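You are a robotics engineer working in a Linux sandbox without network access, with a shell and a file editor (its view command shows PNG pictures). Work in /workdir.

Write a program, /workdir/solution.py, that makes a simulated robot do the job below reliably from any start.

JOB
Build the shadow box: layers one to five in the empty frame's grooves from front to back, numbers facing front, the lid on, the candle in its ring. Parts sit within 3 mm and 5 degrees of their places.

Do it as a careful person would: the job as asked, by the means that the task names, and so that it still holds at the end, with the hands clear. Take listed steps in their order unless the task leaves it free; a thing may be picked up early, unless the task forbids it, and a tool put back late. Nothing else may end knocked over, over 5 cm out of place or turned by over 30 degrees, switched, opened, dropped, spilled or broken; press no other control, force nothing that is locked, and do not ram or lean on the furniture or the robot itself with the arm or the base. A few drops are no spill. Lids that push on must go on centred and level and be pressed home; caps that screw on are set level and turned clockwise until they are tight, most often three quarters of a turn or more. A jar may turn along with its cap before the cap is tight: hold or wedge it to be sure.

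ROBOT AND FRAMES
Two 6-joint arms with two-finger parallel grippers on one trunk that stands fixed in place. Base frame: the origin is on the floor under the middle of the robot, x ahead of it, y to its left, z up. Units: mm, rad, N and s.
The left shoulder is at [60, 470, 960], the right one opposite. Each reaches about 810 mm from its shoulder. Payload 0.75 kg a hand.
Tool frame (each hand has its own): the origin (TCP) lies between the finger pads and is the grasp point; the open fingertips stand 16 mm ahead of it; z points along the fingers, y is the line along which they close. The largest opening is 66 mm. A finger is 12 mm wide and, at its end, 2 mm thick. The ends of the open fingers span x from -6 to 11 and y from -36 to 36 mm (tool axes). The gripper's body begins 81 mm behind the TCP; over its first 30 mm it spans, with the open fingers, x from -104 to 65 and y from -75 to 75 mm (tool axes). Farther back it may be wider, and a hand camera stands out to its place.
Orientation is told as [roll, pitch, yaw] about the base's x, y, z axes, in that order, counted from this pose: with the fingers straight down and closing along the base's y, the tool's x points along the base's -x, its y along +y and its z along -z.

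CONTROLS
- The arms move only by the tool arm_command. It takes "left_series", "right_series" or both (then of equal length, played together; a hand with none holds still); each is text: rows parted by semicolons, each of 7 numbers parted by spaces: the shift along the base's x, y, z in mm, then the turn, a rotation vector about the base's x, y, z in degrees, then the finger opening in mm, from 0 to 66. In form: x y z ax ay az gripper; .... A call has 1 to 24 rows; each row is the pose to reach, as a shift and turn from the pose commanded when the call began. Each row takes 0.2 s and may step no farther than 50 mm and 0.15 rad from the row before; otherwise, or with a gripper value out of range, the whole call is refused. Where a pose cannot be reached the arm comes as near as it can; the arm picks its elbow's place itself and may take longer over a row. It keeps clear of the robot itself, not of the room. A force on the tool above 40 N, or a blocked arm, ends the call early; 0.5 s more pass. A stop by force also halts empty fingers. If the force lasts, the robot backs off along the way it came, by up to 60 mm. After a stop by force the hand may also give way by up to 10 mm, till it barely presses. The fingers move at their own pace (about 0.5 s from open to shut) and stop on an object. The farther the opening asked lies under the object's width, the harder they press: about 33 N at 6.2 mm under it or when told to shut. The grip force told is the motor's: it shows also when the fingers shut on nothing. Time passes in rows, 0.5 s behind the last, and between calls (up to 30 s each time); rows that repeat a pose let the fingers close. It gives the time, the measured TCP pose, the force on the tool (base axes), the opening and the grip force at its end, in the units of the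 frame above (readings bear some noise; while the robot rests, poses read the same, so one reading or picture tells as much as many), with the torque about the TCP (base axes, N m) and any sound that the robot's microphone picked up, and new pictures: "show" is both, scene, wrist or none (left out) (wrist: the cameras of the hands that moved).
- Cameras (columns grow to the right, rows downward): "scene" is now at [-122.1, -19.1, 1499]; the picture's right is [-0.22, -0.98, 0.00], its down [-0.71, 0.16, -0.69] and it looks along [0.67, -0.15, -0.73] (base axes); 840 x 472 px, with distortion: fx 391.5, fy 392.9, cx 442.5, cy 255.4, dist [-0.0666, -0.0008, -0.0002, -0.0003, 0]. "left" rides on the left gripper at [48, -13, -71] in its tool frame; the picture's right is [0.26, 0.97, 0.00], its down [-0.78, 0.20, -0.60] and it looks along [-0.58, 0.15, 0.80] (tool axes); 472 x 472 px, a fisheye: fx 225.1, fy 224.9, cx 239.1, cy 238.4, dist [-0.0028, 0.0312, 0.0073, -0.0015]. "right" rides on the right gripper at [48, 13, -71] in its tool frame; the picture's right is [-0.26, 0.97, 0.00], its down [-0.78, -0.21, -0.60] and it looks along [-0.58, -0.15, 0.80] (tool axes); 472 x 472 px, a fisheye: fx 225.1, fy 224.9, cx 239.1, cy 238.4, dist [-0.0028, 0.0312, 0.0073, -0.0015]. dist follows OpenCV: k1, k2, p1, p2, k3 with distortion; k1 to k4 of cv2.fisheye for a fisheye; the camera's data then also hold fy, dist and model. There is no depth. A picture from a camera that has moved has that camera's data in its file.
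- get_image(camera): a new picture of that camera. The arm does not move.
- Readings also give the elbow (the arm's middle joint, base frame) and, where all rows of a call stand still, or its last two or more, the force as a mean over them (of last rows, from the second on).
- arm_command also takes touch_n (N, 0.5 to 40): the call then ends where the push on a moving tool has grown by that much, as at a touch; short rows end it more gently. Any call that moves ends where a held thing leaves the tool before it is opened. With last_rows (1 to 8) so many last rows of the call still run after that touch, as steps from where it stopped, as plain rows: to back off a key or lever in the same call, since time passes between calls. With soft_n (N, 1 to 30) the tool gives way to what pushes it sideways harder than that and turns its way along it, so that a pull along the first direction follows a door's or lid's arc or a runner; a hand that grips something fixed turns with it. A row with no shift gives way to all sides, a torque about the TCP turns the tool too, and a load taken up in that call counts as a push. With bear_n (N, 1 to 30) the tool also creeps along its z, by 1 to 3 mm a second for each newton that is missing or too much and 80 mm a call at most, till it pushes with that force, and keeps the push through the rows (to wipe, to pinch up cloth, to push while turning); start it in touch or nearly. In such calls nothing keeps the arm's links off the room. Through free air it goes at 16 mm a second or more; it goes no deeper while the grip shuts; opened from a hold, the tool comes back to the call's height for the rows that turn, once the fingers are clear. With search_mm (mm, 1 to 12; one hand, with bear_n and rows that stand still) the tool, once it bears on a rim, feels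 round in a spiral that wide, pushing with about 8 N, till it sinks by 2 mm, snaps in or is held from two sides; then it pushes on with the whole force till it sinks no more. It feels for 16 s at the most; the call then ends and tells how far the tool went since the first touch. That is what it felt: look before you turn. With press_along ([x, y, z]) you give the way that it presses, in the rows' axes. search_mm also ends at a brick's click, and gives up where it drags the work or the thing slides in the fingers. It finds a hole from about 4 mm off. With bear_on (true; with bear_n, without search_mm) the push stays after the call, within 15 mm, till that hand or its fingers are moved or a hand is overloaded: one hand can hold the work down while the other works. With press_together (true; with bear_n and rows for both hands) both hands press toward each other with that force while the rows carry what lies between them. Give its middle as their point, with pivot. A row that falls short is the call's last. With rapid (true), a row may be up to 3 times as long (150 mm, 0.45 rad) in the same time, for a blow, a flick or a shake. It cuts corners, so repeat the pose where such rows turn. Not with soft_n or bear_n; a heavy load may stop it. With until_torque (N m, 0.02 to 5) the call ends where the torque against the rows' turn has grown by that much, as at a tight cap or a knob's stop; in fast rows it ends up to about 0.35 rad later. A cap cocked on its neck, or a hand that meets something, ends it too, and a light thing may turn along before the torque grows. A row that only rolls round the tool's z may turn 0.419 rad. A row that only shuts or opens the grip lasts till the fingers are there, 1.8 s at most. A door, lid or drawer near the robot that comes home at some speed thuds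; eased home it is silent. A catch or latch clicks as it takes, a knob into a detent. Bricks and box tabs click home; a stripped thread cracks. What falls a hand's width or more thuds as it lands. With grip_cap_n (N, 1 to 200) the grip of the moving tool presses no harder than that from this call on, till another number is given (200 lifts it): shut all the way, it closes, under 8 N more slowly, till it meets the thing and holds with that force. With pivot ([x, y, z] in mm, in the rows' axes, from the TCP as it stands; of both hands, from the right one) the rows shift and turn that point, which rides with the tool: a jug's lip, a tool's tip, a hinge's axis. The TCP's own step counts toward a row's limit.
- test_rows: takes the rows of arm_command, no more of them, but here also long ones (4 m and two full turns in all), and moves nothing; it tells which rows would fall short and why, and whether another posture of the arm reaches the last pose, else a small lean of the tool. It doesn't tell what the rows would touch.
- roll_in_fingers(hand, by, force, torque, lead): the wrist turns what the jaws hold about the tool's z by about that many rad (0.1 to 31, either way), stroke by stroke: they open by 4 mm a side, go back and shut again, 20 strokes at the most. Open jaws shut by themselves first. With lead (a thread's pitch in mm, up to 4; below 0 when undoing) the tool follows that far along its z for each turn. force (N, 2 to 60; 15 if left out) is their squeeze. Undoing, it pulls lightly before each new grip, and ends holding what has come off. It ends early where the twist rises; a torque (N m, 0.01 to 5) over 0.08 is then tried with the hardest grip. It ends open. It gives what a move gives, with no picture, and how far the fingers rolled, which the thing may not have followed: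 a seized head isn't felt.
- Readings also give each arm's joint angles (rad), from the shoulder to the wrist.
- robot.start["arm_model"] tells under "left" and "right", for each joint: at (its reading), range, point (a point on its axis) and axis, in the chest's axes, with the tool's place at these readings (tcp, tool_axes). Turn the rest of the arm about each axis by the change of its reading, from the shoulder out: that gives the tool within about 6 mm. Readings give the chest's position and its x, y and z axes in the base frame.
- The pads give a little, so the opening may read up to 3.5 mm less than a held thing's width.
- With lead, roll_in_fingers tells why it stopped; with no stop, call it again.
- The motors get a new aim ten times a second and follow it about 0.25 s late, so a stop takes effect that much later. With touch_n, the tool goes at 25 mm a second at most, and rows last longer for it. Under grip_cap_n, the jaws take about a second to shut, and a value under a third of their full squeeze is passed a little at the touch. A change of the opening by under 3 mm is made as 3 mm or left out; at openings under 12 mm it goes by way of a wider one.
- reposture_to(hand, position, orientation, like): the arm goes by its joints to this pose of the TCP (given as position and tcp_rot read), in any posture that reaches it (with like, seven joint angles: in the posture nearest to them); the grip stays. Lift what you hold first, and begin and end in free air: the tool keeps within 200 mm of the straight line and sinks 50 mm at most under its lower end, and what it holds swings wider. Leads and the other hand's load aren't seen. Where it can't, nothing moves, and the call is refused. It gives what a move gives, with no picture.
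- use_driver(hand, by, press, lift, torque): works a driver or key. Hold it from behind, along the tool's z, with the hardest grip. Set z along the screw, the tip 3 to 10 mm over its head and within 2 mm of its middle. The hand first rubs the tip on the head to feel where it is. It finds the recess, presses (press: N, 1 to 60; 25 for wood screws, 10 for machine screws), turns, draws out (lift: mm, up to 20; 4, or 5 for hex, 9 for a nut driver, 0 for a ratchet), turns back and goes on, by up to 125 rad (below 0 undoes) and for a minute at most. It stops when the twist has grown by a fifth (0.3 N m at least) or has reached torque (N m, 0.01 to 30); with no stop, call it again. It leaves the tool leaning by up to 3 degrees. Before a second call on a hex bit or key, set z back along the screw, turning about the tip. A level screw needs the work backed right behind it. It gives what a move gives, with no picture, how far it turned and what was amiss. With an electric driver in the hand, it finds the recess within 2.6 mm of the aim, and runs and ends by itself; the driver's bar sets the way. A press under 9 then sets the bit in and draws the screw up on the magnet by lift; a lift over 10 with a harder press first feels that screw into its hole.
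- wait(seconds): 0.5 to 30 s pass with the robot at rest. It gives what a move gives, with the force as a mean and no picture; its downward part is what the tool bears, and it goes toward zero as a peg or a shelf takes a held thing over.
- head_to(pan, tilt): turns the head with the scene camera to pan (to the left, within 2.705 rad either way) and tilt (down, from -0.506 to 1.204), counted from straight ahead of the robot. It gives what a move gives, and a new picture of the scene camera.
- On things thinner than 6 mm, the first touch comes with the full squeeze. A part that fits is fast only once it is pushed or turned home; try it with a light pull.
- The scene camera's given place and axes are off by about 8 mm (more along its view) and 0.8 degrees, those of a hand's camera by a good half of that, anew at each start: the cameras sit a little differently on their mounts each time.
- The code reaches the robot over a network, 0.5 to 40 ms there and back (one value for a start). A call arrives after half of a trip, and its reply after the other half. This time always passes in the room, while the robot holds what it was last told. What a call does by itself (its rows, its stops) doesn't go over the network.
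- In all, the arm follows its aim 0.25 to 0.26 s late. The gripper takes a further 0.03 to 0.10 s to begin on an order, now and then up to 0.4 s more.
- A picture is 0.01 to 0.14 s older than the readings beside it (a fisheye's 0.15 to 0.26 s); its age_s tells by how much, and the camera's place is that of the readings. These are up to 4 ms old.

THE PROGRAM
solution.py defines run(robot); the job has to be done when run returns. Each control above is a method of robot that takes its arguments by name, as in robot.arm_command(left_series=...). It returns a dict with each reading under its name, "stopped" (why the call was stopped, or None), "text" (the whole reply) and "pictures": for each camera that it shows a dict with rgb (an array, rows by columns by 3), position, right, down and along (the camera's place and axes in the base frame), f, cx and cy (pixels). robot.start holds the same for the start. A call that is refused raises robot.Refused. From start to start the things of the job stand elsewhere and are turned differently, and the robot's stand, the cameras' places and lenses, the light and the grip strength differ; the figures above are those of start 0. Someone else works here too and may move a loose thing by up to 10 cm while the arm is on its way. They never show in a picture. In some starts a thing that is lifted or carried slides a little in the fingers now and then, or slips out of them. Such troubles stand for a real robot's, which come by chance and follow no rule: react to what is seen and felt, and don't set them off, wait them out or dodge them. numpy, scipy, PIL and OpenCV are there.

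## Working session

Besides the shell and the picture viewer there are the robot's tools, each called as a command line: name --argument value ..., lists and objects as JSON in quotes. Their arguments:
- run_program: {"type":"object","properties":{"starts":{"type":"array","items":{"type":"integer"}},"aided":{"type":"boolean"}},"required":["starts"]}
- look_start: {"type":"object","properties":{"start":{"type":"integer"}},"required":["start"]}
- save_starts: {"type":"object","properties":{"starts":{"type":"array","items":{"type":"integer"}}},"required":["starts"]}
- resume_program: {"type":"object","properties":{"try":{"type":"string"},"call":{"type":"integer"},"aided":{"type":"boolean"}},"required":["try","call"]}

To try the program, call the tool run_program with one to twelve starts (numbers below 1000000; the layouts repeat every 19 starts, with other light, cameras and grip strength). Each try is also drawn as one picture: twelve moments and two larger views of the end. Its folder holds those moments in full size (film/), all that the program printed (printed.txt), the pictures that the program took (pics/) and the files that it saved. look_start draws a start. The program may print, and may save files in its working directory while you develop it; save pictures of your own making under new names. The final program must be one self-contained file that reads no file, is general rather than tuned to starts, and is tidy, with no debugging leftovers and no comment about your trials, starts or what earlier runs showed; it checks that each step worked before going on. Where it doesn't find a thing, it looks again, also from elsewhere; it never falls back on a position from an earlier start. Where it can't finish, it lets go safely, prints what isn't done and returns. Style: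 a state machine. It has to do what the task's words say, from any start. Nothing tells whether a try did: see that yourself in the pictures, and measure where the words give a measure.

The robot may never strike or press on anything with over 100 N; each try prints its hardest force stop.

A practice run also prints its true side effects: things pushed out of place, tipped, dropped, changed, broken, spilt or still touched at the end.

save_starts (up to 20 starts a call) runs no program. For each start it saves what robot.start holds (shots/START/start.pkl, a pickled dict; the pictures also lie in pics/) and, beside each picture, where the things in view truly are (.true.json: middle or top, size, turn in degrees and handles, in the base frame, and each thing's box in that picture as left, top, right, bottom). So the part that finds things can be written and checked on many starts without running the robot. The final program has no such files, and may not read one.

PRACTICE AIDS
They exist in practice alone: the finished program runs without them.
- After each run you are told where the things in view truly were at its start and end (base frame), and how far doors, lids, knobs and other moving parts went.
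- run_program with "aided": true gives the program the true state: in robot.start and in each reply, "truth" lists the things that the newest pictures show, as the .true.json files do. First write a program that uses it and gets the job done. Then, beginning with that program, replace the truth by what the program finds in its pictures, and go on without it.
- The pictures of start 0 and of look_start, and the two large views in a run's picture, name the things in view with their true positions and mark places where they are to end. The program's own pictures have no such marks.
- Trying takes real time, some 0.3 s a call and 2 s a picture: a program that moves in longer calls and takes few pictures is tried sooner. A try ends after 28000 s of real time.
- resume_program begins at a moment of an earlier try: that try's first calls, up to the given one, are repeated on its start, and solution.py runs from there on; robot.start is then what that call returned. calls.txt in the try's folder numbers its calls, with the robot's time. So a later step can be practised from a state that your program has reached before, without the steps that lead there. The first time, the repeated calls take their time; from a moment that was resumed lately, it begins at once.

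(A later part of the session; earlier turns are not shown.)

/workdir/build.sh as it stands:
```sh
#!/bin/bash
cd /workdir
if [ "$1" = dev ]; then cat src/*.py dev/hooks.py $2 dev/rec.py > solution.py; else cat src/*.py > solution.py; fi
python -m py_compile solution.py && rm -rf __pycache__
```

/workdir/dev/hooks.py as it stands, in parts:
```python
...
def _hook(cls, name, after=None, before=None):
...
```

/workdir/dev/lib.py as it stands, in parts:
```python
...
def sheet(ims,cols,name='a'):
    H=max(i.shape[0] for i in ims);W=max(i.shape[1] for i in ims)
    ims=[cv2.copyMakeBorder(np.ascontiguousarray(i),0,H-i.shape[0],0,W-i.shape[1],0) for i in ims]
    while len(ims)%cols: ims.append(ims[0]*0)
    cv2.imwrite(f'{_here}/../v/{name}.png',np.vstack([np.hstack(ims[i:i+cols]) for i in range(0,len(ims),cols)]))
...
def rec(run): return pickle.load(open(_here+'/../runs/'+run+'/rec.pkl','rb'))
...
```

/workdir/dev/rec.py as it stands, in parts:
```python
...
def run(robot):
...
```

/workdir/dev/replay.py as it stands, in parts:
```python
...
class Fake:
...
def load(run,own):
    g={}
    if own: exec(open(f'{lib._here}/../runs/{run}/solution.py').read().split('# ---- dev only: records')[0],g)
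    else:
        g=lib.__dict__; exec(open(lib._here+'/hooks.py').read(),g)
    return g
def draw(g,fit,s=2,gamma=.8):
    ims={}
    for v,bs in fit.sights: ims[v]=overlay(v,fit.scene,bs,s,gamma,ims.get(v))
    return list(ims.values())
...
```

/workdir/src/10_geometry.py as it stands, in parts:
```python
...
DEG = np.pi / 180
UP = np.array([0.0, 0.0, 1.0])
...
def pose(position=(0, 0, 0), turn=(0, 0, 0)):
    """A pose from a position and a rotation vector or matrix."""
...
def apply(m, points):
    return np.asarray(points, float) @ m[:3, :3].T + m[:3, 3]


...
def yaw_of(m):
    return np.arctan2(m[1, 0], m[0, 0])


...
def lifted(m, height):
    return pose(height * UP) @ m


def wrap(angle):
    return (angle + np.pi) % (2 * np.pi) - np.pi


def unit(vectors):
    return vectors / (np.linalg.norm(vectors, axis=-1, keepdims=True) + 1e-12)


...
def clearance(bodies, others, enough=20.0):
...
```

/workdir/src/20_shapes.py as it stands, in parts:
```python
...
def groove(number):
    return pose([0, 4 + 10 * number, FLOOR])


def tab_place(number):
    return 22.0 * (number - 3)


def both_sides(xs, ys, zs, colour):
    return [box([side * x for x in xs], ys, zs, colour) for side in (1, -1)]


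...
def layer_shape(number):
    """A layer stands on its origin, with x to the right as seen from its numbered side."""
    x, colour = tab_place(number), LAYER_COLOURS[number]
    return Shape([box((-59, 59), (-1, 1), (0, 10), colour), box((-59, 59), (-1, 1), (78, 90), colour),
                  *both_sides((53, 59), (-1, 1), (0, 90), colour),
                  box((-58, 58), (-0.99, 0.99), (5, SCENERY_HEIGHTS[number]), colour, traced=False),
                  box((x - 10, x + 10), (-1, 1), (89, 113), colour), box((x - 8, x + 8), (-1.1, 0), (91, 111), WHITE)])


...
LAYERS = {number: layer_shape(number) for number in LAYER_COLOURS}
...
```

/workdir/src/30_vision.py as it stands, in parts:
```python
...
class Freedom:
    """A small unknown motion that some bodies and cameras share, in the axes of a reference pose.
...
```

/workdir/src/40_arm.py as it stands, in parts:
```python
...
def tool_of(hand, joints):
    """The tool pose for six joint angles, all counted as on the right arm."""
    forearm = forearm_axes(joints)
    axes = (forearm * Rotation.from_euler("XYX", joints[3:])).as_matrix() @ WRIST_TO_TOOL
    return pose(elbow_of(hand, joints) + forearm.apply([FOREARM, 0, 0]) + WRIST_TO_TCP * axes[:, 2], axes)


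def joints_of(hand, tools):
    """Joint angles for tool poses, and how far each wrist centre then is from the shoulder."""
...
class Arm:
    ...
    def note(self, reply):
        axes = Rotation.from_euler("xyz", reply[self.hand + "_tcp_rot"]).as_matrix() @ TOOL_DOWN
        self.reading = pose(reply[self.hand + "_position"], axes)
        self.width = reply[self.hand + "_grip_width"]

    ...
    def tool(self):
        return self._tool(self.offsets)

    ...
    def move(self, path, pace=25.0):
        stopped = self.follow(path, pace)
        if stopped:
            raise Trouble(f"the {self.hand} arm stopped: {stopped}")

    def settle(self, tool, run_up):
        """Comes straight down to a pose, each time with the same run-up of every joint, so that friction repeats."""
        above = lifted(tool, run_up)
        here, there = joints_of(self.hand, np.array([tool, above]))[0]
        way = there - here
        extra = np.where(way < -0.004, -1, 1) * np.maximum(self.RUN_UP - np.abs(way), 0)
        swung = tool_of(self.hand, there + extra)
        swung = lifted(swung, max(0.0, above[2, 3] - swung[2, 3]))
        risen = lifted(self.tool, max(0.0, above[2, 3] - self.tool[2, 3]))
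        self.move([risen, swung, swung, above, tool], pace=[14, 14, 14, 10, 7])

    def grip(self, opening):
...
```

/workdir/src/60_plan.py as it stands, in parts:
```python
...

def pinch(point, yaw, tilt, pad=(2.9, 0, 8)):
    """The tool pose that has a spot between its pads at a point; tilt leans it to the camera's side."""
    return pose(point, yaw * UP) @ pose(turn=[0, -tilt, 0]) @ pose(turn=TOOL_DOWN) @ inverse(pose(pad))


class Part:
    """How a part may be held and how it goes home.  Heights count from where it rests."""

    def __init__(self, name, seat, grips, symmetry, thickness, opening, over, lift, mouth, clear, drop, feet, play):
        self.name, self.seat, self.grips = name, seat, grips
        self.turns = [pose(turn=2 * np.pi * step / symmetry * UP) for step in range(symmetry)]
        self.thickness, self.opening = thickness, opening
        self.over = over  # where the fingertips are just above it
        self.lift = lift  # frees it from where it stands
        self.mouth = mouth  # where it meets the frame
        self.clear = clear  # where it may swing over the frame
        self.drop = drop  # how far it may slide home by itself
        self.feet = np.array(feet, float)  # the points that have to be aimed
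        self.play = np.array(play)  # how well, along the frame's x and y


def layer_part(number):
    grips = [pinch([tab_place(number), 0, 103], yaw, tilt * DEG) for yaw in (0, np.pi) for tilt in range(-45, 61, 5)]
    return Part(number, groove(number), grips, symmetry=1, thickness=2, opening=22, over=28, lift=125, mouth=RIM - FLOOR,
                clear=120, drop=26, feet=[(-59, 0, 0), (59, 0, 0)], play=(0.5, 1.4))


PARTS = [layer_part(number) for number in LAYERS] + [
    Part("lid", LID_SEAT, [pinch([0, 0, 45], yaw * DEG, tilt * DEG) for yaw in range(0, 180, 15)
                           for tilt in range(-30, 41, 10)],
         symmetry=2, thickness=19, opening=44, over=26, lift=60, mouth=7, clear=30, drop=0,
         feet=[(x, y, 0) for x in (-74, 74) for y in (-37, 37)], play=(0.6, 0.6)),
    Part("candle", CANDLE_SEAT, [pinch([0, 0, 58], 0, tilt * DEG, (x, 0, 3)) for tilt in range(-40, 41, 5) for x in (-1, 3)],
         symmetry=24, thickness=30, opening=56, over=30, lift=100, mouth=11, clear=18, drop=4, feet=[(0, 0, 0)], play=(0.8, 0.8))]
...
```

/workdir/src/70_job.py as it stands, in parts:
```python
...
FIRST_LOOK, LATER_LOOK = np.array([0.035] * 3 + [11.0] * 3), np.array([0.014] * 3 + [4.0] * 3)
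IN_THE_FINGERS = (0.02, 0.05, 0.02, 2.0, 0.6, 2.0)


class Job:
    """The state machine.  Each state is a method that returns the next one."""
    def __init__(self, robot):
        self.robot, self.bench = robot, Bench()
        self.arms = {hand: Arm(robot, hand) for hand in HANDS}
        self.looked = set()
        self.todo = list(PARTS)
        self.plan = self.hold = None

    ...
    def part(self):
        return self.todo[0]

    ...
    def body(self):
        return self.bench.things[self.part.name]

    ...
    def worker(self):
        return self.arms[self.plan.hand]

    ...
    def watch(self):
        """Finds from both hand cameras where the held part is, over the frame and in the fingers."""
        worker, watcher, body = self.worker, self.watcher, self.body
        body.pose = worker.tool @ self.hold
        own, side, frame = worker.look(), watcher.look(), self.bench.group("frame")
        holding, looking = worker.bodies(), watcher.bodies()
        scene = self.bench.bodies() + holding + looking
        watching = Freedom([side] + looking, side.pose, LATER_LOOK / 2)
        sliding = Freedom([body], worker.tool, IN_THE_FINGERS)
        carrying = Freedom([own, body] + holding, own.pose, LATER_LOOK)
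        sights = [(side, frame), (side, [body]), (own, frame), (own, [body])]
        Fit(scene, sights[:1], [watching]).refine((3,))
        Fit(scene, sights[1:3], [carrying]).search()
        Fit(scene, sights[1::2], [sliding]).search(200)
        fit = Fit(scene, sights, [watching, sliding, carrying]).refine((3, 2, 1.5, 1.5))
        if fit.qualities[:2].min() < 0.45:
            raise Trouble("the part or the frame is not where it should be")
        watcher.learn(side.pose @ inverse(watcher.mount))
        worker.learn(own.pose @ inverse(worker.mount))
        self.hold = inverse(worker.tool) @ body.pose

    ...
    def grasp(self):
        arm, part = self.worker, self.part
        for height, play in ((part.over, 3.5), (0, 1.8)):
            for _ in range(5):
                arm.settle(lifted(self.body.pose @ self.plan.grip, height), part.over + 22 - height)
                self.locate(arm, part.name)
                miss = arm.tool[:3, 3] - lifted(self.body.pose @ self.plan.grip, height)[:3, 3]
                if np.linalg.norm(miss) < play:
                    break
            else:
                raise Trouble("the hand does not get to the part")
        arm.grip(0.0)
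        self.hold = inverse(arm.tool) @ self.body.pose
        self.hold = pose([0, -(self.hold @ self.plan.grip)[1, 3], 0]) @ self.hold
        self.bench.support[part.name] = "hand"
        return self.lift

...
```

View /workdir/v/a.png

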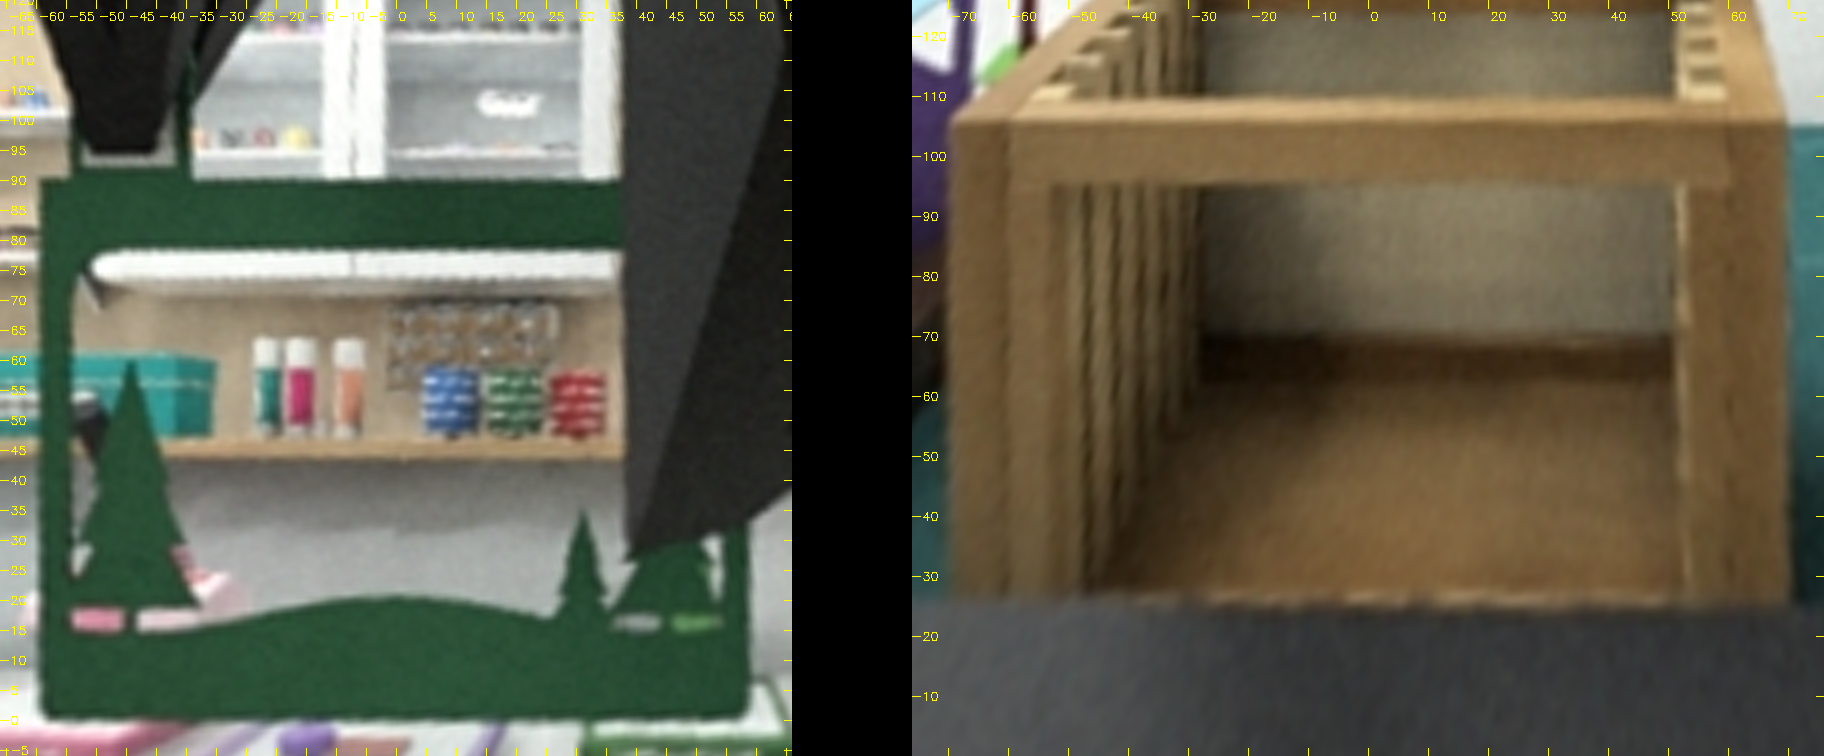

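```bash
cd /workdir/dev && OMP_NUM_THREADS=1 python - <<'E'
from lib import *
L=rec('010_start9')
for t in L[30][2]['truth']['things'] if isinstance(L[30][2]['truth'],dict) else L[30][2]['truth']: print(t)
print(L[30][2].keys())
print(L[27][2]['text'][:1500])
E
cat t11.py | head -30
```

```text
{'name': 'empty shadow frame', 'centre': [292.0, 136.0, 802.0], 'size': [140.0, 115.0, 106.0], 'yaw': -90.0, 'tilt': 0, 'foot_top_z': [749.0, 855.0]}
{'name': 'green scene layer', 'centre': [252.0, 137.0, 961.0], 'size': [118.0, 2.0, 113.0], 'yaw': -89.0, 'tilt': 1, 'foot_top_z': [904.0, 1017.0]}
{'name': 'red scene layer', 'centre': [357.0, 323.0, 813.0], 'size': [118.0, 2.0, 113.0], 'yaw': -89.0, 'tilt': 2, 'foot_top_z': [757.0, 870.0]}
{'name': 'teal scene layer', 'centre': [238.0, 321.0, 813.0], 'size': [118.0, 2.0, 113.0], 'yaw': -89.0, 'tilt': 3, 'foot_top_z': [757.0, 870.0]}
{'name': 'purple scene layer', 'centre': [328.0, 323.0, 813.0], 'size': [118.0, 2.0, 113.0], 'yaw': -89.0, 'tilt': 3, 'foot_top_z': [757.0, 870.0]}
{'name': 'blue scene layer', 'centre': [262.0, 322.0, 813.0], 'size': [118.0, 2.0, 113.0], 'yaw': -89.0, 'tilt': 4, 'foot_top_z': [757.0, 870.0]}
{'name': 'shadow frame lid', 'centre': [261.0, -41.0, 775.0], 'size': [148.0, 74.0, 53.0], 'yaw': -90.0, 'tilt': 0, 'foot_top_z': [749.0, 802.0]}
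{'name': 'battery candle', 'centre': [361.0, -23.0, 793.0], 'size': [30.0, 30.0, 88.0], 'yaw': -180.0, 'tilt': 0, 'foot_top_z': [749.0, 837.0]}
{'name': 'teal project mat', 'centre': [300.0, 97.0, 744.0], 'size': [780.0, 235.0, 9.0], 'yaw': -90.0, 'tilt': 0, 'foot_top_z': [740.0, 749.0]}
{'name': 'slotted layer holder', 'centre': [295.0, 322.0, 760.0], 'size': [132.0, 150.0, 22.0], 'yaw': -89.0, 'tilt': 0, 'foot_top_z': [749.0, 771.0]}
{'name': 'glued sample scene', 'centre': [343.0, -215.0, 825.0], 'size': [148.0, 119.0, 152.0], 'yaw': -90.0, 'tilt': 0, 'foot_top_z': [749.0, 901.0]}
{'name': 'card scrap', 'centre': [480.0, 300.0, 741.0], 'size': [30.0, 100.0, 1.0], 'yaw': -170.0, 'tilt': 0, 'foot_top_z': [740.0, 741.0]}
{'name': 'card blank', 'centre': [520.0, 100.0, 741.0], 'size': [108.0, 140.0, 1.0], 'yaw': -86.0, 'tilt': 0, 'foot_top_z': [740.0, 741.0]}
{'name': 'rubber stamp', 'centre': [490.0, -140.0, 753.0], 'size': [60.0, 40.0, 27.0], 'yaw': -84.0, 'tilt': 0, 'foot_top_z': [740.0, 767.0]}
{'name': 'ink cube', 'centre': [590.0, 320.0, 755.0], 'size': [34.0, 34.0, 30.0], 'yaw': -100.0, 'tilt': 0, 'foot_top_z': [740.0, 770.0]}
dict_keys(['stopped', 'text', 'taken', 'truth', 'pictures'])
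time: 78.2
left_position: [252.7, 180.9, 1013.6]
left_tcp_rot: [0.028, 0.019, -1.551]
left_contact_force: [-1.3, 4.0, -2.2]
left_wrist_torque: [-0.07, 0.05, -0.03]
left_grip_width: 0.5
left_grip_force: 26.0
left_joint angles: [1.002, -0.026, 0.0, 1.758, -0.035, 1.414, -0.545]
left_elbow: [88.1, 426.0, 1261.2]
right_position: [124.2, 80.0, 918.8]
right_tcp_rot: [1.188, -0.164, -1.084]
right_contact_force: [0.9, -4.0, 1.9]
right_wrist_torque: [-0.02, 0.0, -0.14]
right_grip_width: 66.0
right_grip_force: 0.0
right_joint angles: [1.789, 0.677, 0.0, 1.471, -1.349, 1.204, -2.82]
right_elbow: [8.8, -241.0, 1155.9]
right joints allow a turn about the tool's z of: [5.76, -0.175]
chest position: [0.0, -0.2, 960.0]
chest axes: [[1.0, 0.0, 0.0], [0.0, 1.0, 0.0], [0.0, 0.0, 1.0]]
head pan, tilt: [0.0, 0.951]
from lib import *
def truebodies(s):
    t=truth(s)
    def P(n,y=0): return pose([*t[n]['centre'][:2],749],[0,0,t[n]['yaw']*DEG])@pose([0,y,0])
    B=dict(frame=Body(FRAME,P('empty shadow frame',-57.5)),lid=Body(LID,P('shadow frame lid')),candle=Body(CANDLE,P('battery candle')),holder=Body(HOLDER,P('slotted layer holder')),sample=Body(SAMPLE,P('glued sample scene',-55.5)),mat=Body(MAT,P('teal project mat')))
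    for j,k in enumerate((3,5,1,4,2)): B[k]=Body(LAYERS[k],B['holder'].pose@pose([0,(j-2)*30,8],[(3 if k==5 else -3)*DEG,0,0]))
    return B
if __name__=='__main__':
  out={}
  for s in range(10):
    v=View(recpics('007_start%d'%s,'scene')[1]); B=truebodies(s); sc=list(B.values())
    f=Fit([v],sc,sc,v.pose,(.014,.014,.014,8,8,8)).search().refine(); q=f.quality; f.move_camera_instead()
    px=np.stack(np.meshgrid(np.arange(840),np.arange(150,400)),-1).reshape(-1,2)[::3]
    d,c,i=cast(sc,v.pose[:3,3],v.rays(px)); rgb=v.rgb[px[:,1],px[:,0]]; P=v.pose[:3,3]+v.rays(px)*np.minimum(d,9999)[:,None]
    line='%d q%.2f '%(s,q)
    for n,name in enumerate(B):
        m=i==n
        if isinstance(name,int):
            L=apply(inverse(B[name].pose),P); m&=(L[:,2]>82)&(L[:,2]<88)
        if name in('sample',):continue
        line+=' %s %s'%(name,','.join('%d'%x for x in np.median(rgb[m],0)))
    print(line,'table',np.percentile(v.rgb[100:330].reshape(-1,3),75,axis=0))
    if s in (1,2,8,9):
        u=130; col=cv2.GaussianBlur(v.rgb,(0,0),1)[:,600 if s==9 else 200].mean(1); r=250+np.argmin(np.diff(col)[250:400]); d=v.rays([600 if s==9 else 200,r+.5]); print('    edge',[(z,round(v.pose[0,3]+d[0]*(z-v.pose[2,3])/d[2])) for z in (760,800,833,860)])
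  from t7 import calib
  mount=calib('005_start8','right'); B=truebodies(8); sc=list(B.values())
  ims=[]
  for tag,p,r in pics('005_start8','right')[:4]:
    v=View(p); v.pose=readpose(r,'right')@mount; bs=[B['lid'],B['frame'],B['candle']]; f=Fit([v],sc,bs,v.pose,(.035,.035,.035,5,5,5)).search().refine(); f.move_camera_instead()
    im=bgr(v)
```

```bash
cd /workdir && python - <<'E'
import re
def sub(f,a,b,n=1):
    s=open(f).read(); assert a in s,(f,a); open(f,'w').write(s.replace(a,b,n))
sub('src/20_shapes.py','both_sides((53, 59), (-1, 1), (0, 90), colour)','both_sides((54, 59), (-1, 1), (0, 90), colour)')
sub('src/40_arm.py','''        swung = tool_of(self.hand, there + extra)
        swung = lifted(swung, max(0.0, above[2, 3] - swung[2, 3]))
        risen = lifted(self.tool, max(0.0, above[2, 3] - self.tool[2, 3]))
        self.move([risen, swung, swung, above, tool], pace=[14, 14, 14, 10, 7])
''','''        swing = [self.tool] + [tool_of(self.hand, there + share * extra) for share in (1, 1, 0.7, 0.45, 0.28, 0.15, 0.05)]
        swing = [lifted(one, max(0.0, above[2, 3] - one[2, 3])) for one in swing]
        descent = [lifted(tool, height) for height in (run_up, 8, 4, 2, 0, 0)]
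        self.move(swing + descent, [14] * len(swing) + [7] * len(descent))
''')
sub('src/60_plan.py','''    def __init__(self, name, seat, grips, symmetry, thickness, opening, over, lift, mouth, clear, drop, feet, play):
        self.name, self.seat, self.grips = name, seat, grips
''','''    def __init__(self, name, seat, spot, grips, symmetry, thickness, opening, over, lift, mouth, clear, drop, feet, play):
        self.name, self.seat, self.spot, self.flat = name, seat, np.array(spot, float), name in LAYERS
        self.grips = [pose(spot) @ grip for grip in grips]
''')
sub('src/60_plan.py','''        self.play = np.array(play)  # how well, along the frame's x and y
''','''        self.play = np.array(play)  # how well, along the frame's x and y

    def between_pads(self, hold):
        """The spot where it is held, with z up the part and y along the jaws, in the tool's axes."""
        up = unit(hold[:3, 2] * [1, 0, 1])
        return pose(apply(hold, self.spot) * [1, 0, 1], np.stack([np.cross([0, 1, 0], up), [0, 1, 0], up], 1))

    def snug(self, hold):
        """A pose in the tool's axes, set true between the pads as the jaws do it."""
        pads = self.between_pads(hold)
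        spin = yaw_of(inverse(pads) @ hold)
        return pads @ pose(turn=(np.pi * round(spin / np.pi) if self.flat else spin) * UP) @ pose(-self.spot)
''')
sub('src/60_plan.py','''def pinch(point, yaw, tilt, pad=(2.9, 0, 8)):
    """The tool pose that has a spot between its pads at a point; tilt leans it to the camera's side."""
    return pose(point, yaw * UP) @''','''def pinch(yaw, tilt, pad=(2.9, 0, 8)):
    """The tool pose that has a point between its pads at the origin; tilt leans it to the camera's side."""
    return pose(turn=yaw * UP) @''')
sub('src/60_plan.py','''    grips = [pinch([tab_place(number), 0, 103], yaw, tilt * DEG) for yaw in (0, np.pi) for tilt in range(-45, 61, 5)]
    return Part(number, groove(number), grips, symmetry=1,''','''    grips = [pinch(yaw, tilt * DEG) for yaw in (0, np.pi) for tilt in range(-45, 61, 5)]
    return Part(number, groove(number), (tab_place(number), 0, 103), grips, symmetry=1,''')
sub('src/60_plan.py','''LID_SEAT, [pinch([0, 0, 45], yaw * DEG,''','''LID_SEAT, (0, 0, 45), [pinch(yaw * DEG,''')
sub('src/60_plan.py','''CANDLE_SEAT, [pinch([0, 0, 58], 0, tilt''','''CANDLE_SEAT, (0, 0, 58), [pinch(0, tilt''')
sub('src/70_job.py','''IN_THE_FINGERS = (0.02, 0.05, 0.02, 2.0, 0.6, 2.0)
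''','')
sub('src/70_job.py','''        worker, watcher, body = self.worker, self.watcher, self.body
        body.pose = worker.tool @ self.hold
''','''        worker, watcher, part, body = self.worker, self.watcher, self.part, self.body
        body.pose = worker.tool @ part.snug(self.hold)
''')
sub('src/70_job.py','''        sliding = Freedom([body], worker.tool, IN_THE_FINGERS)
''','''        sliding = Freedom([body], worker.tool @ part.between_pads(self.hold),
                          (0.004, 0.05, 0.004 if part.flat else 0.03, 2.0, 0.3, 2.0))
''')
sub('src/70_job.py','''        sights = [(side, frame), (side, [body]), (own, frame), (own, [body])]
''','''        sights = [(side, frame), (side, [body]), (own, frame)] + [(own, [body])] * (not part.flat)
''')
sub('src/70_job.py','''        self.hold = inverse(arm.tool) @ self.body.pose
        self.hold = pose([0, -(self.hold @ self.plan.grip)[1, 3], 0]) @ self.hold
''','''        self.hold = part.snug(inverse(arm.tool) @ self.body.pose)
''')
E
cat >> dev/hooks.py <<'E'
_TN = {1: 'green scene layer', 2: 'red scene layer', 3: 'teal scene layer', 4: 'purple scene layer', 5: 'blue scene layer', 'lid': 'shadow frame lid', 'candle': 'battery candle', 'frame': 'empty shadow frame', 'holder': 'slotted layer holder'}
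def _true(j, name):
    r = j.robot._log[-1][2]
    t = {x['name']: x for x in (r.get('truth') or [])} if not isinstance(r, str) else {}
    if _TN[name] not in t or _TN['frame'] not in t: return ''
    f, b = t[_TN['frame']], t[_TN[name]]; F = pose([*f['centre'][:2], 749], [0, 0, f['yaw'] * DEG]) @ pose([0, -57.5, 0])
    c = apply(inverse(F), b['centre']); mine = apply(inverse(j.bench.things['frame'].pose), j.bench.things[name].middle)
    return 'TRUE-mine %s yaw %d tilt %d' % ((c - mine).round(1), wrap((b['yaw'] - f['yaw']) * DEG) / DEG, b['tilt'])
_hook(Job, 'watch', lambda j, r, *a, **k: (lambda s: s and print('       ', s))(_true(j, j.part.name)))
E
cat > dev/t20.py <<'E'
from replay import *
import lib
g=load('011_start9',False); r=Fake('011_start9'); j=Job(r)
sn=[x for x in pickle.load(open('../runs/010_start9/snaps.pkl','rb')) if x['call']==30][0]; g['_restore'](j,sn)
L=r._all; ims=[]
for k in range(31,len(L)):
    if L[k][0]=='arm_command': j.worker.note(L[k][2])
    elif L[k][1]['camera']=='left':
        r.k=k-1; r._log=L[:k]; j.watch()
        if k in (38,): ims+=[i for i in draw(g,g['_last']['fit'],2)]
sheet(ims,2)
E
cd dev && time OMP_NUM_THREADS=1 python t20.py
```

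```text
   [33] watch q [67 91 83] n [454 273 430] feet [  3.5   3.6 126.1] rot [ 0.4 -0.7 -0.1] hold [-2.5  0.  -2.7] [-0.1  0.6  0. ]
   [36] watch q [72 87 79] n [436 270 373] feet [  0.7  -0.  118. ] rot [-0.   0.2  0.2] hold [-3.  -0.  -2.9] [-0.2  0.9 -0. ]
   [39] watch q [68 92 80] n [422 260 368] feet [ -0.2   0.1 119.4] rot [-0.3  0.3  0.2] hold [-3.   0.1 -2.7] [-0.1  0.9  0. ]
   [42] watch q [71 93 82] n [438 267 375] feet [  0.3  -1.2 118.5] rot [-0.4  0.3  0.1] hold [-3.  -0.  -2.9] [-0.1  0.9 -0. ]
   [45] watch q [71 92 82] n [408 249 373] feet [  1.4  -1.1 119.2] rot [-0.3  0.3 -0.1] hold [-3.1  0.  -2.7] [-0.1  0.9 -0. ]
   [48] watch q [69 87 82] n [440 288 354] feet [ -3.   -0.3 117.8] rot [-0.3  0.4  0.4] hold [-2.7 -0.  -2.8] [-0.1  0.8 -0.1]
   [51] watch q [71 93 81] n [411 245 371] feet [ -1.    0.8 118.5] rot [-0.2  0.3  0.1] hold [-2.9  0.1 -2.7] [-0.1  0.9 -0. ]
   [54] watch q [68 87 82] n [381 252 367] feet [ -0.4  -2.4 117.9] rot [-0.5  0.3  0.2] hold [-3.1 -0.  -2.8] [-0.1  1.  -0. ]
   [57] watch q [71 92 81] n [411 245 373] feet [ -1.1  -1.4 119.2] rot [-0.3  0.4  0.1] hold [-2.9  0.  -2.8] [-0.1  0.9 -0. ]
   [60] watch q [70 92 80] n [412 252 367] feet [ -0.7  -0.5 119.4] rot [-0.3  0.3  0.3] hold [-3.1  0.  -2.8] [-0.1  1.   0. ]
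   [63] watch q [71 93 80] n [409 249 372] feet [  0.6   0.1 118.5] rot [-0.3  0.3  0.1] hold [-3.   0.  -2.7] [-0.1  0.9 -0. ]
   [66] watch q [69 88 82] n [362 289 368] feet [ -0.8  -3.4 116.4] rot [-0.5  0.5 -0. ] hold [-3.  -0.  -2.7] [-0.1  0.9 -0. ]
   [69] watch q [71 92 82] n [427 256 372] feet [  0.1  -2.4 119.2] rot [-0.3  0.4  0.1] hold [-3.   0.  -2.8] [-0.1  0.9 -0. ]
   [72] watch q [71 92 80] n [407 247 376] feet [  1.3  -0.4 119. ] rot [-0.3  0.2  0.1] hold [-3.1  0.1 -2.7] [-0.1  0.9 -0. ]
   [75] watch q [71 89 80] n [458 289 370] feet [ -1.6  -1.  118.2] rot [-0.2  0.3  0.4] hold [-2.6 -0.  -2.9] [-0.1  0.8 -0.1]
   [78] watch q [71 92 80] n [411 250 367] feet [ -0.8  -0.5 119.2] rot [-0.5  0.2  0.1] hold [-3.   0.  -2.8] [-0.1  0.9 -0. ]
   [81] watch q [70 94 80] n [478 293 370] feet [  0.3  -2.7 118.8] rot [-0.5  0.   0.1] hold [-2.7 -0.1 -3. ] [-0.1  0.8 -0. ]
   [84] watch q [70 91 79] n [423 250 377] feet [  0.7  -2.6 119.3] rot [-0.5  0.1  0. ] hold [-3.  -0.1 -2.9] [-0.1  0.9  0. ]
   [87] watch q [72 92 79] n [411 251 378] feet [  0.6  -2.  119.3] rot [-0.4  0.2  0. ] hold [-3.1  0.  -2.8] [-0.1  0.9  0. ]
   [90] watch q [70 91 80] n [419 248 378] feet [  1.8  -2.6 119.2] rot [-0.5  0.1 -0.1] hold [-3.  -0.  -2.8] [-0.1  0.9  0. ]
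   [93] watch q [71 93 81] n [470 289 371] feet [  0.3  -3.4 119.2] rot [-0.5  0.1 -0. ] hold [-2.9 -0.  -2.8] [-0.1  0.8 -0. ]
   [96] watch q [71 92 80] n [425 249 377] feet [  2.1  -1.8 118.9] rot [-0.5  0.  -0.1] hold [-3.  -0.1 -2.7] [-0.1  0.9  0. ]
   [99] watch q [69 93 80] n [433 243 375] feet [  0.1  -3.  119.3] rot [-0.5  0.2 -0.1] hold [-3.  -0.1 -3. ] [-0.1  0.9  0. ]
   [103] watch q [72 93 82] n [411 245 374] feet [  0.7  -0.5 118.9] rot [-0.3  0.1 -0.2] hold [-2.8  0.  -2.7] [-0.1  0.8 -0. ]
   [107] watch q [71 91 81] n [447 275 368] feet [ -0.9  -0.9 118.4] rot [-0.4  0.4 -0. ] hold [-2.8 -0.  -3. ] [-0.1  0.9 -0.1]
   [111] watch q [70 92 79] n [431 249 380] feet [  2.2  -2.6 119.3] rot [-0.4  0.  -0.2] hold [-2.7 -0.1 -2.9] [-0.1  0.8  0. ]
   [115] watch q [69 88 80] n [378 254 377] feet [  1.   -2.7 117.7] rot [-0.3  0.4 -0.1] hold [-2.9 -0.1 -2.9] [-0.1  1.  -0. ]
   [119] watch q [70 92 83] n [434 257 366] feet [ -1.2  -0.6 118.5] rot [-0.3  0.4  0.1] hold [-2.8 -0.1 -3. ] [-0.1  0.9 -0. ]
   [123] watch q [72 93 81] n [411 244 376] feet [  2.1  -0.7 119. ] rot [-0.4  0.1  0. ] hold [-3.   0.  -2.6] [-0.1  0.9  0. ]
   [127] watch q [73 91 82] n [450 291 371] feet [ -0.   -1.3 118.4] rot [-0.4  0.3  0. ] hold [-2.6 -0.  -2.8] [-0.2  0.8 -0.1]
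real	0m19.971s
user	0m19.653s
sys	0m0.280s
```

```bash
cd /workdir && ./build.sh dev
```

```text
(no output)
```

run_program --starts '[9]' --aided true

```text
start 9: the program ran to its end; ended at 151 s after 60 calls; force stops 0; side effects: sb layer2 is still touched; picture: runs/012_start9/film.png
truly, at the start (base frame, mm): empty shadow frame middle [292.0, 136.0, 802.0], turned -90.0 degrees; green scene layer middle [301.0, 322.0, 813.0], turned -90.0 degrees; red scene layer middle [361.0, 322.0, 813.0], turned -90.0 degrees; teal scene layer middle [241.0, 321.0, 813.0], turned -90.0 degrees; purple scene layer middle [331.0, 322.0, 813.0], turned -90.0 degrees; blue scene layer middle [265.0, 321.0, 813.0], turned -90.0 degrees; shadow frame lid middle [261.0, -41.0, 775.0], turned -90.0 degrees; battery candle middle [361.0, -23.0, 793.0], turned -180.0 degrees; teal project mat middle [300.0, 97.0, 744.0], turned -90.0 degrees; slotted layer holder middle [298.0, 322.0, 760.0], turned -90.0 degrees; glued sample scene middle [343.0, -215.0, 825.0], turned -90.0 degrees; card scrap middle [480.0, 300.0, 741.0], turned -170.0 degrees; card blank middle [510.0, 460.0, 741.0], turned -91.0 degrees; card blank middle [520.0, 100.0, 741.0], turned -86.0 degrees; rubber stamp middle [490.0, -140.0, 753.0], turned -84.0 degrees; rubber stamp middle [550.0, -70.0, 753.0], turned -90.0 degrees
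truly, at the end (base frame, mm): empty shadow frame middle [292.0, 137.0, 802.0], turned -90.0 degrees; green scene layer middle [249.0, 137.0, 817.0], turned -89.0 degrees; red scene layer middle [261.0, 134.0, 965.0], turned -89.0 degrees; teal scene layer middle [236.0, 322.0, 813.0], turned -88.0 degrees; purple scene layer middle [326.0, 324.0, 813.0], turned -88.0 degrees; blue scene layer middle [259.0, 322.0, 813.0], turned -88.0 degrees; shadow frame lid middle [261.0, -41.0, 775.0], turned -90.0 degrees; battery candle middle [361.0, -23.0, 793.0], turned -180.0 degrees; teal project mat middle [300.0, 97.0, 744.0], turned -90.0 degrees; slotted layer holder middle [293.0, 323.0, 760.0], turned -88.0 degrees; glued sample scene middle [343.0, -215.0, 825.0], turned -90.0 degrees; card scrap middle [480.0, 300.0, 741.0], turned -170.0 degrees; card blank middle [520.0, 100.0, 741.0], turned -86.0 degrees; powdered card middle [520.0, -470.0, 741.0], turned -92.0 degrees; card base middle [520.0, -640.0, 741.0], turned -87.0 degrees; envelope middle [510.0, -290.0, 741.0], turned -88.0 degrees
.71 cam [ 0.  -0.   0.  -0.5  0.3 -0.2]
   [15] tool-grip [ 0.  -0.8 29.9] [-0.4  0.1  0.5]
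   reg mat 0.92 frame 0.84 holder 0.70 cam [ 0.1  0.1 -0.   0.1  0.6  0.4]
   [17] tool-grip [-1.4 -0.7 -0.5] [ 0.1  0.2 -0.1]
[18 10s] lift 1
[19 10s] carry 1
   reg mat 0.91 frame 0.70 lid 0.95 candle 0.95 holder 0.82 cam [-2.4 -0.9 -0.9 11.1 -0.8 21.6]
   [26] watch q [70 97 79] n [452 165 387] feet [ -1.3   6.1 143.5] rot [ 1.4 -0.2  0.4] hold [-0.3  0.1 -2.2] [-0.1  0.6 -0. ]
        TRUE-mine [ 0.5 -0.2 -1.3] yaw 0 tilt 2
[26 12s] align 1
   [29] watch q [67 91 81] n [450 265 400] feet [  2.8   2.3 125.6] rot [ 0.5 -0.4 -0.2] hold [-0.8  0.  -2.3] [-0.1  0.8  0. ]
        TRUE-mine [-0.4  0.7 -0.4] yaw 0 tilt 1
   [32] watch q [63 97 82] n [305 295 372] feet [ -0.1  -1.2 101.5] rot [-0.3  0.3 -0. ] hold [-0.6 -0.3 -3.2] [0.4 1.3 0. ]
        TRUE-mine [ 0.8  1.5 -1.3] yaw 0 tilt 0
[32 14s] insert 1
   [35] watch q [63 90 77] n [343 252 377] feet [-0.6 -1.4 86.4] rot [-0.2  0.1  0.1] hold [-0.1 -0.2 -3.1] [ 0.2  1.  -0. ]
        TRUE-mine [ 0.5  0.7 -2.2] yaw 0 tilt 0
   [38] watch q [60 58 78] n [394 140 368] feet [-0.7 -1.3 45.1] rot [-0.1 -0.1 -0. ] hold [ 1.1 -0.3 -2.5] [0.1 0.8 0. ]
        TRUE-mine [ 0.8  0.8 -0.9] yaw 0 tilt 1
   [41] watch q [61 56 78] n [451  21 382] feet [-1.4 -0.4  4. ] rot [-0.1  0.5  0.1] hold [1.1 0.  1. ] [0.1 1.1 0. ]
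        TRUE-mine [ 0.9 -0.1  2.2] yaw 0 tilt 0
[41 16s] release 1
   reg mat 0.93 frame 0.64 lid 0.95 candle 0.88 holder 0.79 cam [ 0.1  0.2  0.  -0.7  0.3  0.1]
[49 19s] choose 2
   plan left tilt -15 release 4
[49 20s] reach 2
   reg mat 0.98 frame 0.88 holder 0.86 cam [ 0.6 -0.3 -0.2 -0.3 -0.9 -1.9]
   [51] tool-grip [-7.2  5.5 74.4] [ 1.2  0.4 -0.5]
[51 20s] grasp 2
   reg mat 0.98 holder 0.80 cam [ 0.1 -0.2  0.   0.6  0.8  0.8]
   [53] tool-grip [ 4.6 -3.6 30.8] [-0.6 -0.4  0.4]
   reg mat 0.99 frame 0.94 holder 0.82 cam [ 0.1  0.  -0.1 -0.1  0.3  0.3]
   [55] tool-grip [-0.6  0.4 29.6] [ 0.   0.  -0.1]
   reg mat 0.99 frame 0.97 holder 0.86 cam [ 0.  -0.  -0.  -0.2 -0.  -0.4]
   [57] tool-grip [-0.6  0.1 -0.2] [ 0.1  0.1 -0.3]
[58 23s] lift 2
[59 23s] carry 2
                     ^^^^^^^^^^^^^^^^^^^^^^^^^^^^^^^^^^^^^^^^^^^^^^^^^^^^^^^^^^^^^^^^^^^^^^
  File "solution.py", line 1116, in go_and_look
    self.travel(arm, tools[0])
    ~~~~~~~~~~~^^^^^^^^^^^^^^^
  File "solution.py", line 1103, in travel
    raise Trouble(f"the {arm.hand} arm has no free way")
<run_path>.Trouble: the right arm has no free way
```

View /workdir/runs/012_start9/film.png

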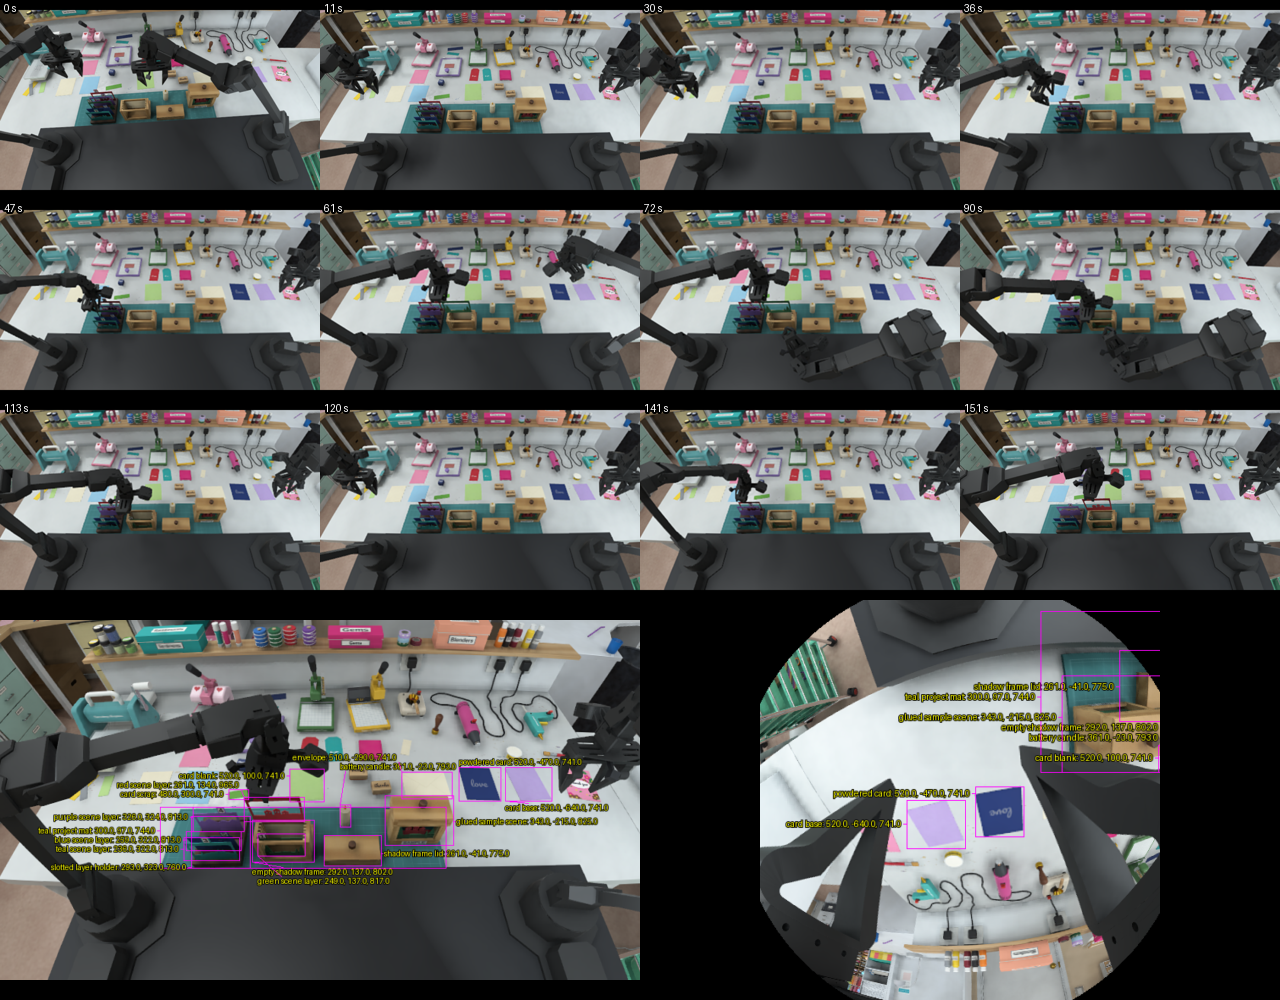

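```bash
cd /workdir && ls runs/012_start9 runs/012_start9/film
```

```text
runs/012_start9:
calls.txt
film
film.png
pics
printed.txt
rec.pkl
snaps.pkl
solution.py

runs/012_start9/film:
00_0s.png
01_11s.png
02_30s.png
03_36s.png
04_47s.png
05_61s.png
06_72s.png
07_90s.png
08_113s.png
09_120s.png
10_141s.png
11_151s.png
```

```bash
cd /workdir/dev && cat > t22.py <<'E'
from replay import *
import lib
g=load('012_start9',False)
orig=g['route']
def route2(hand,start,goal,bodies_at,obst):
    p=orig(hand,start,goal,bodies_at,obst)
    if p is None:
        print(hand,joints_of(hand,np.array([start,goal]))); print(goal)
        first,last=joints_of(hand,np.array([start,goal]))[0]
        for s in np.linspace(0,1,15):
            t=tool_of(hand,first+s*(last-first)); b=bodies_at(t)
            print('%.2f'%s,t[:3,3],[(i,round(clearance(b,[o],25))) for i,o in enumerate(obst) if clearance(b,[o],25)<25])
    return p
g['route']=route2
r=Fake('012_start9'); job=Job(r)
sn=pickle.load(open('../runs/012_start9/snaps.pkl','rb'))[-1]; r.k=sn['call']; r._log=r._all[:r.k+1]; job.begin=g['_restore'](job,sn)
print(list(job.bench.things))
try: job.run()
except Trouble as e: print(e)
E
OMP_NUM_THREADS=1 python t22.py
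```

```text
['mat', 'sample', 'frame', 'lid', 'candle', 'holder', 1, 2, 3, 4, 5]
[59 0s] carry 2
right (array([[-0.1, -0.5,  2.1,  0. ,  1.6, -0.1],
       [ 1.8,  0.7,  1.4, -1.3,  1.2, -2.4]]), array([358.9, 500.6]))
[[ -0.2   0.5   0.8 131.4]
 [  0.9  -0.2   0.4  91.8]
 [  0.3   0.8  -0.4 937.9]
 [  0.    0.    0.    1. ]]
0.00 [ 269.5 -495.3 1047.7] []
0.07 [ 293.9 -485.  1044.5] []
0.14 [ 319. -468. 1041.] []
0.21 [ 343.6 -443.8 1037.1] []
0.29 [ 365.9 -412.1 1032.8] []
0.36 [ 384.1 -373.2 1027.9] []
0.43 [ 396.4 -327.4 1022.3] []
0.50 [ 401.1 -275.7 1015.9] []
0.57 [ 396.6 -219.7 1008.7] []
0.64 [ 381.5 -160.9 1000.3] []
0.71 [ 354.9 -101.5  990.7] [(14, 14)]
0.79 [316.3 -44.  979.8] [(14, -9)]
0.86 [265.7   9.1 967.5] [(14, -10)]
0.93 [203.7  55.2 953.5] [(14, 15)]
1.00 [131.4  91.8 937.9] []
the right arm has no free way
```

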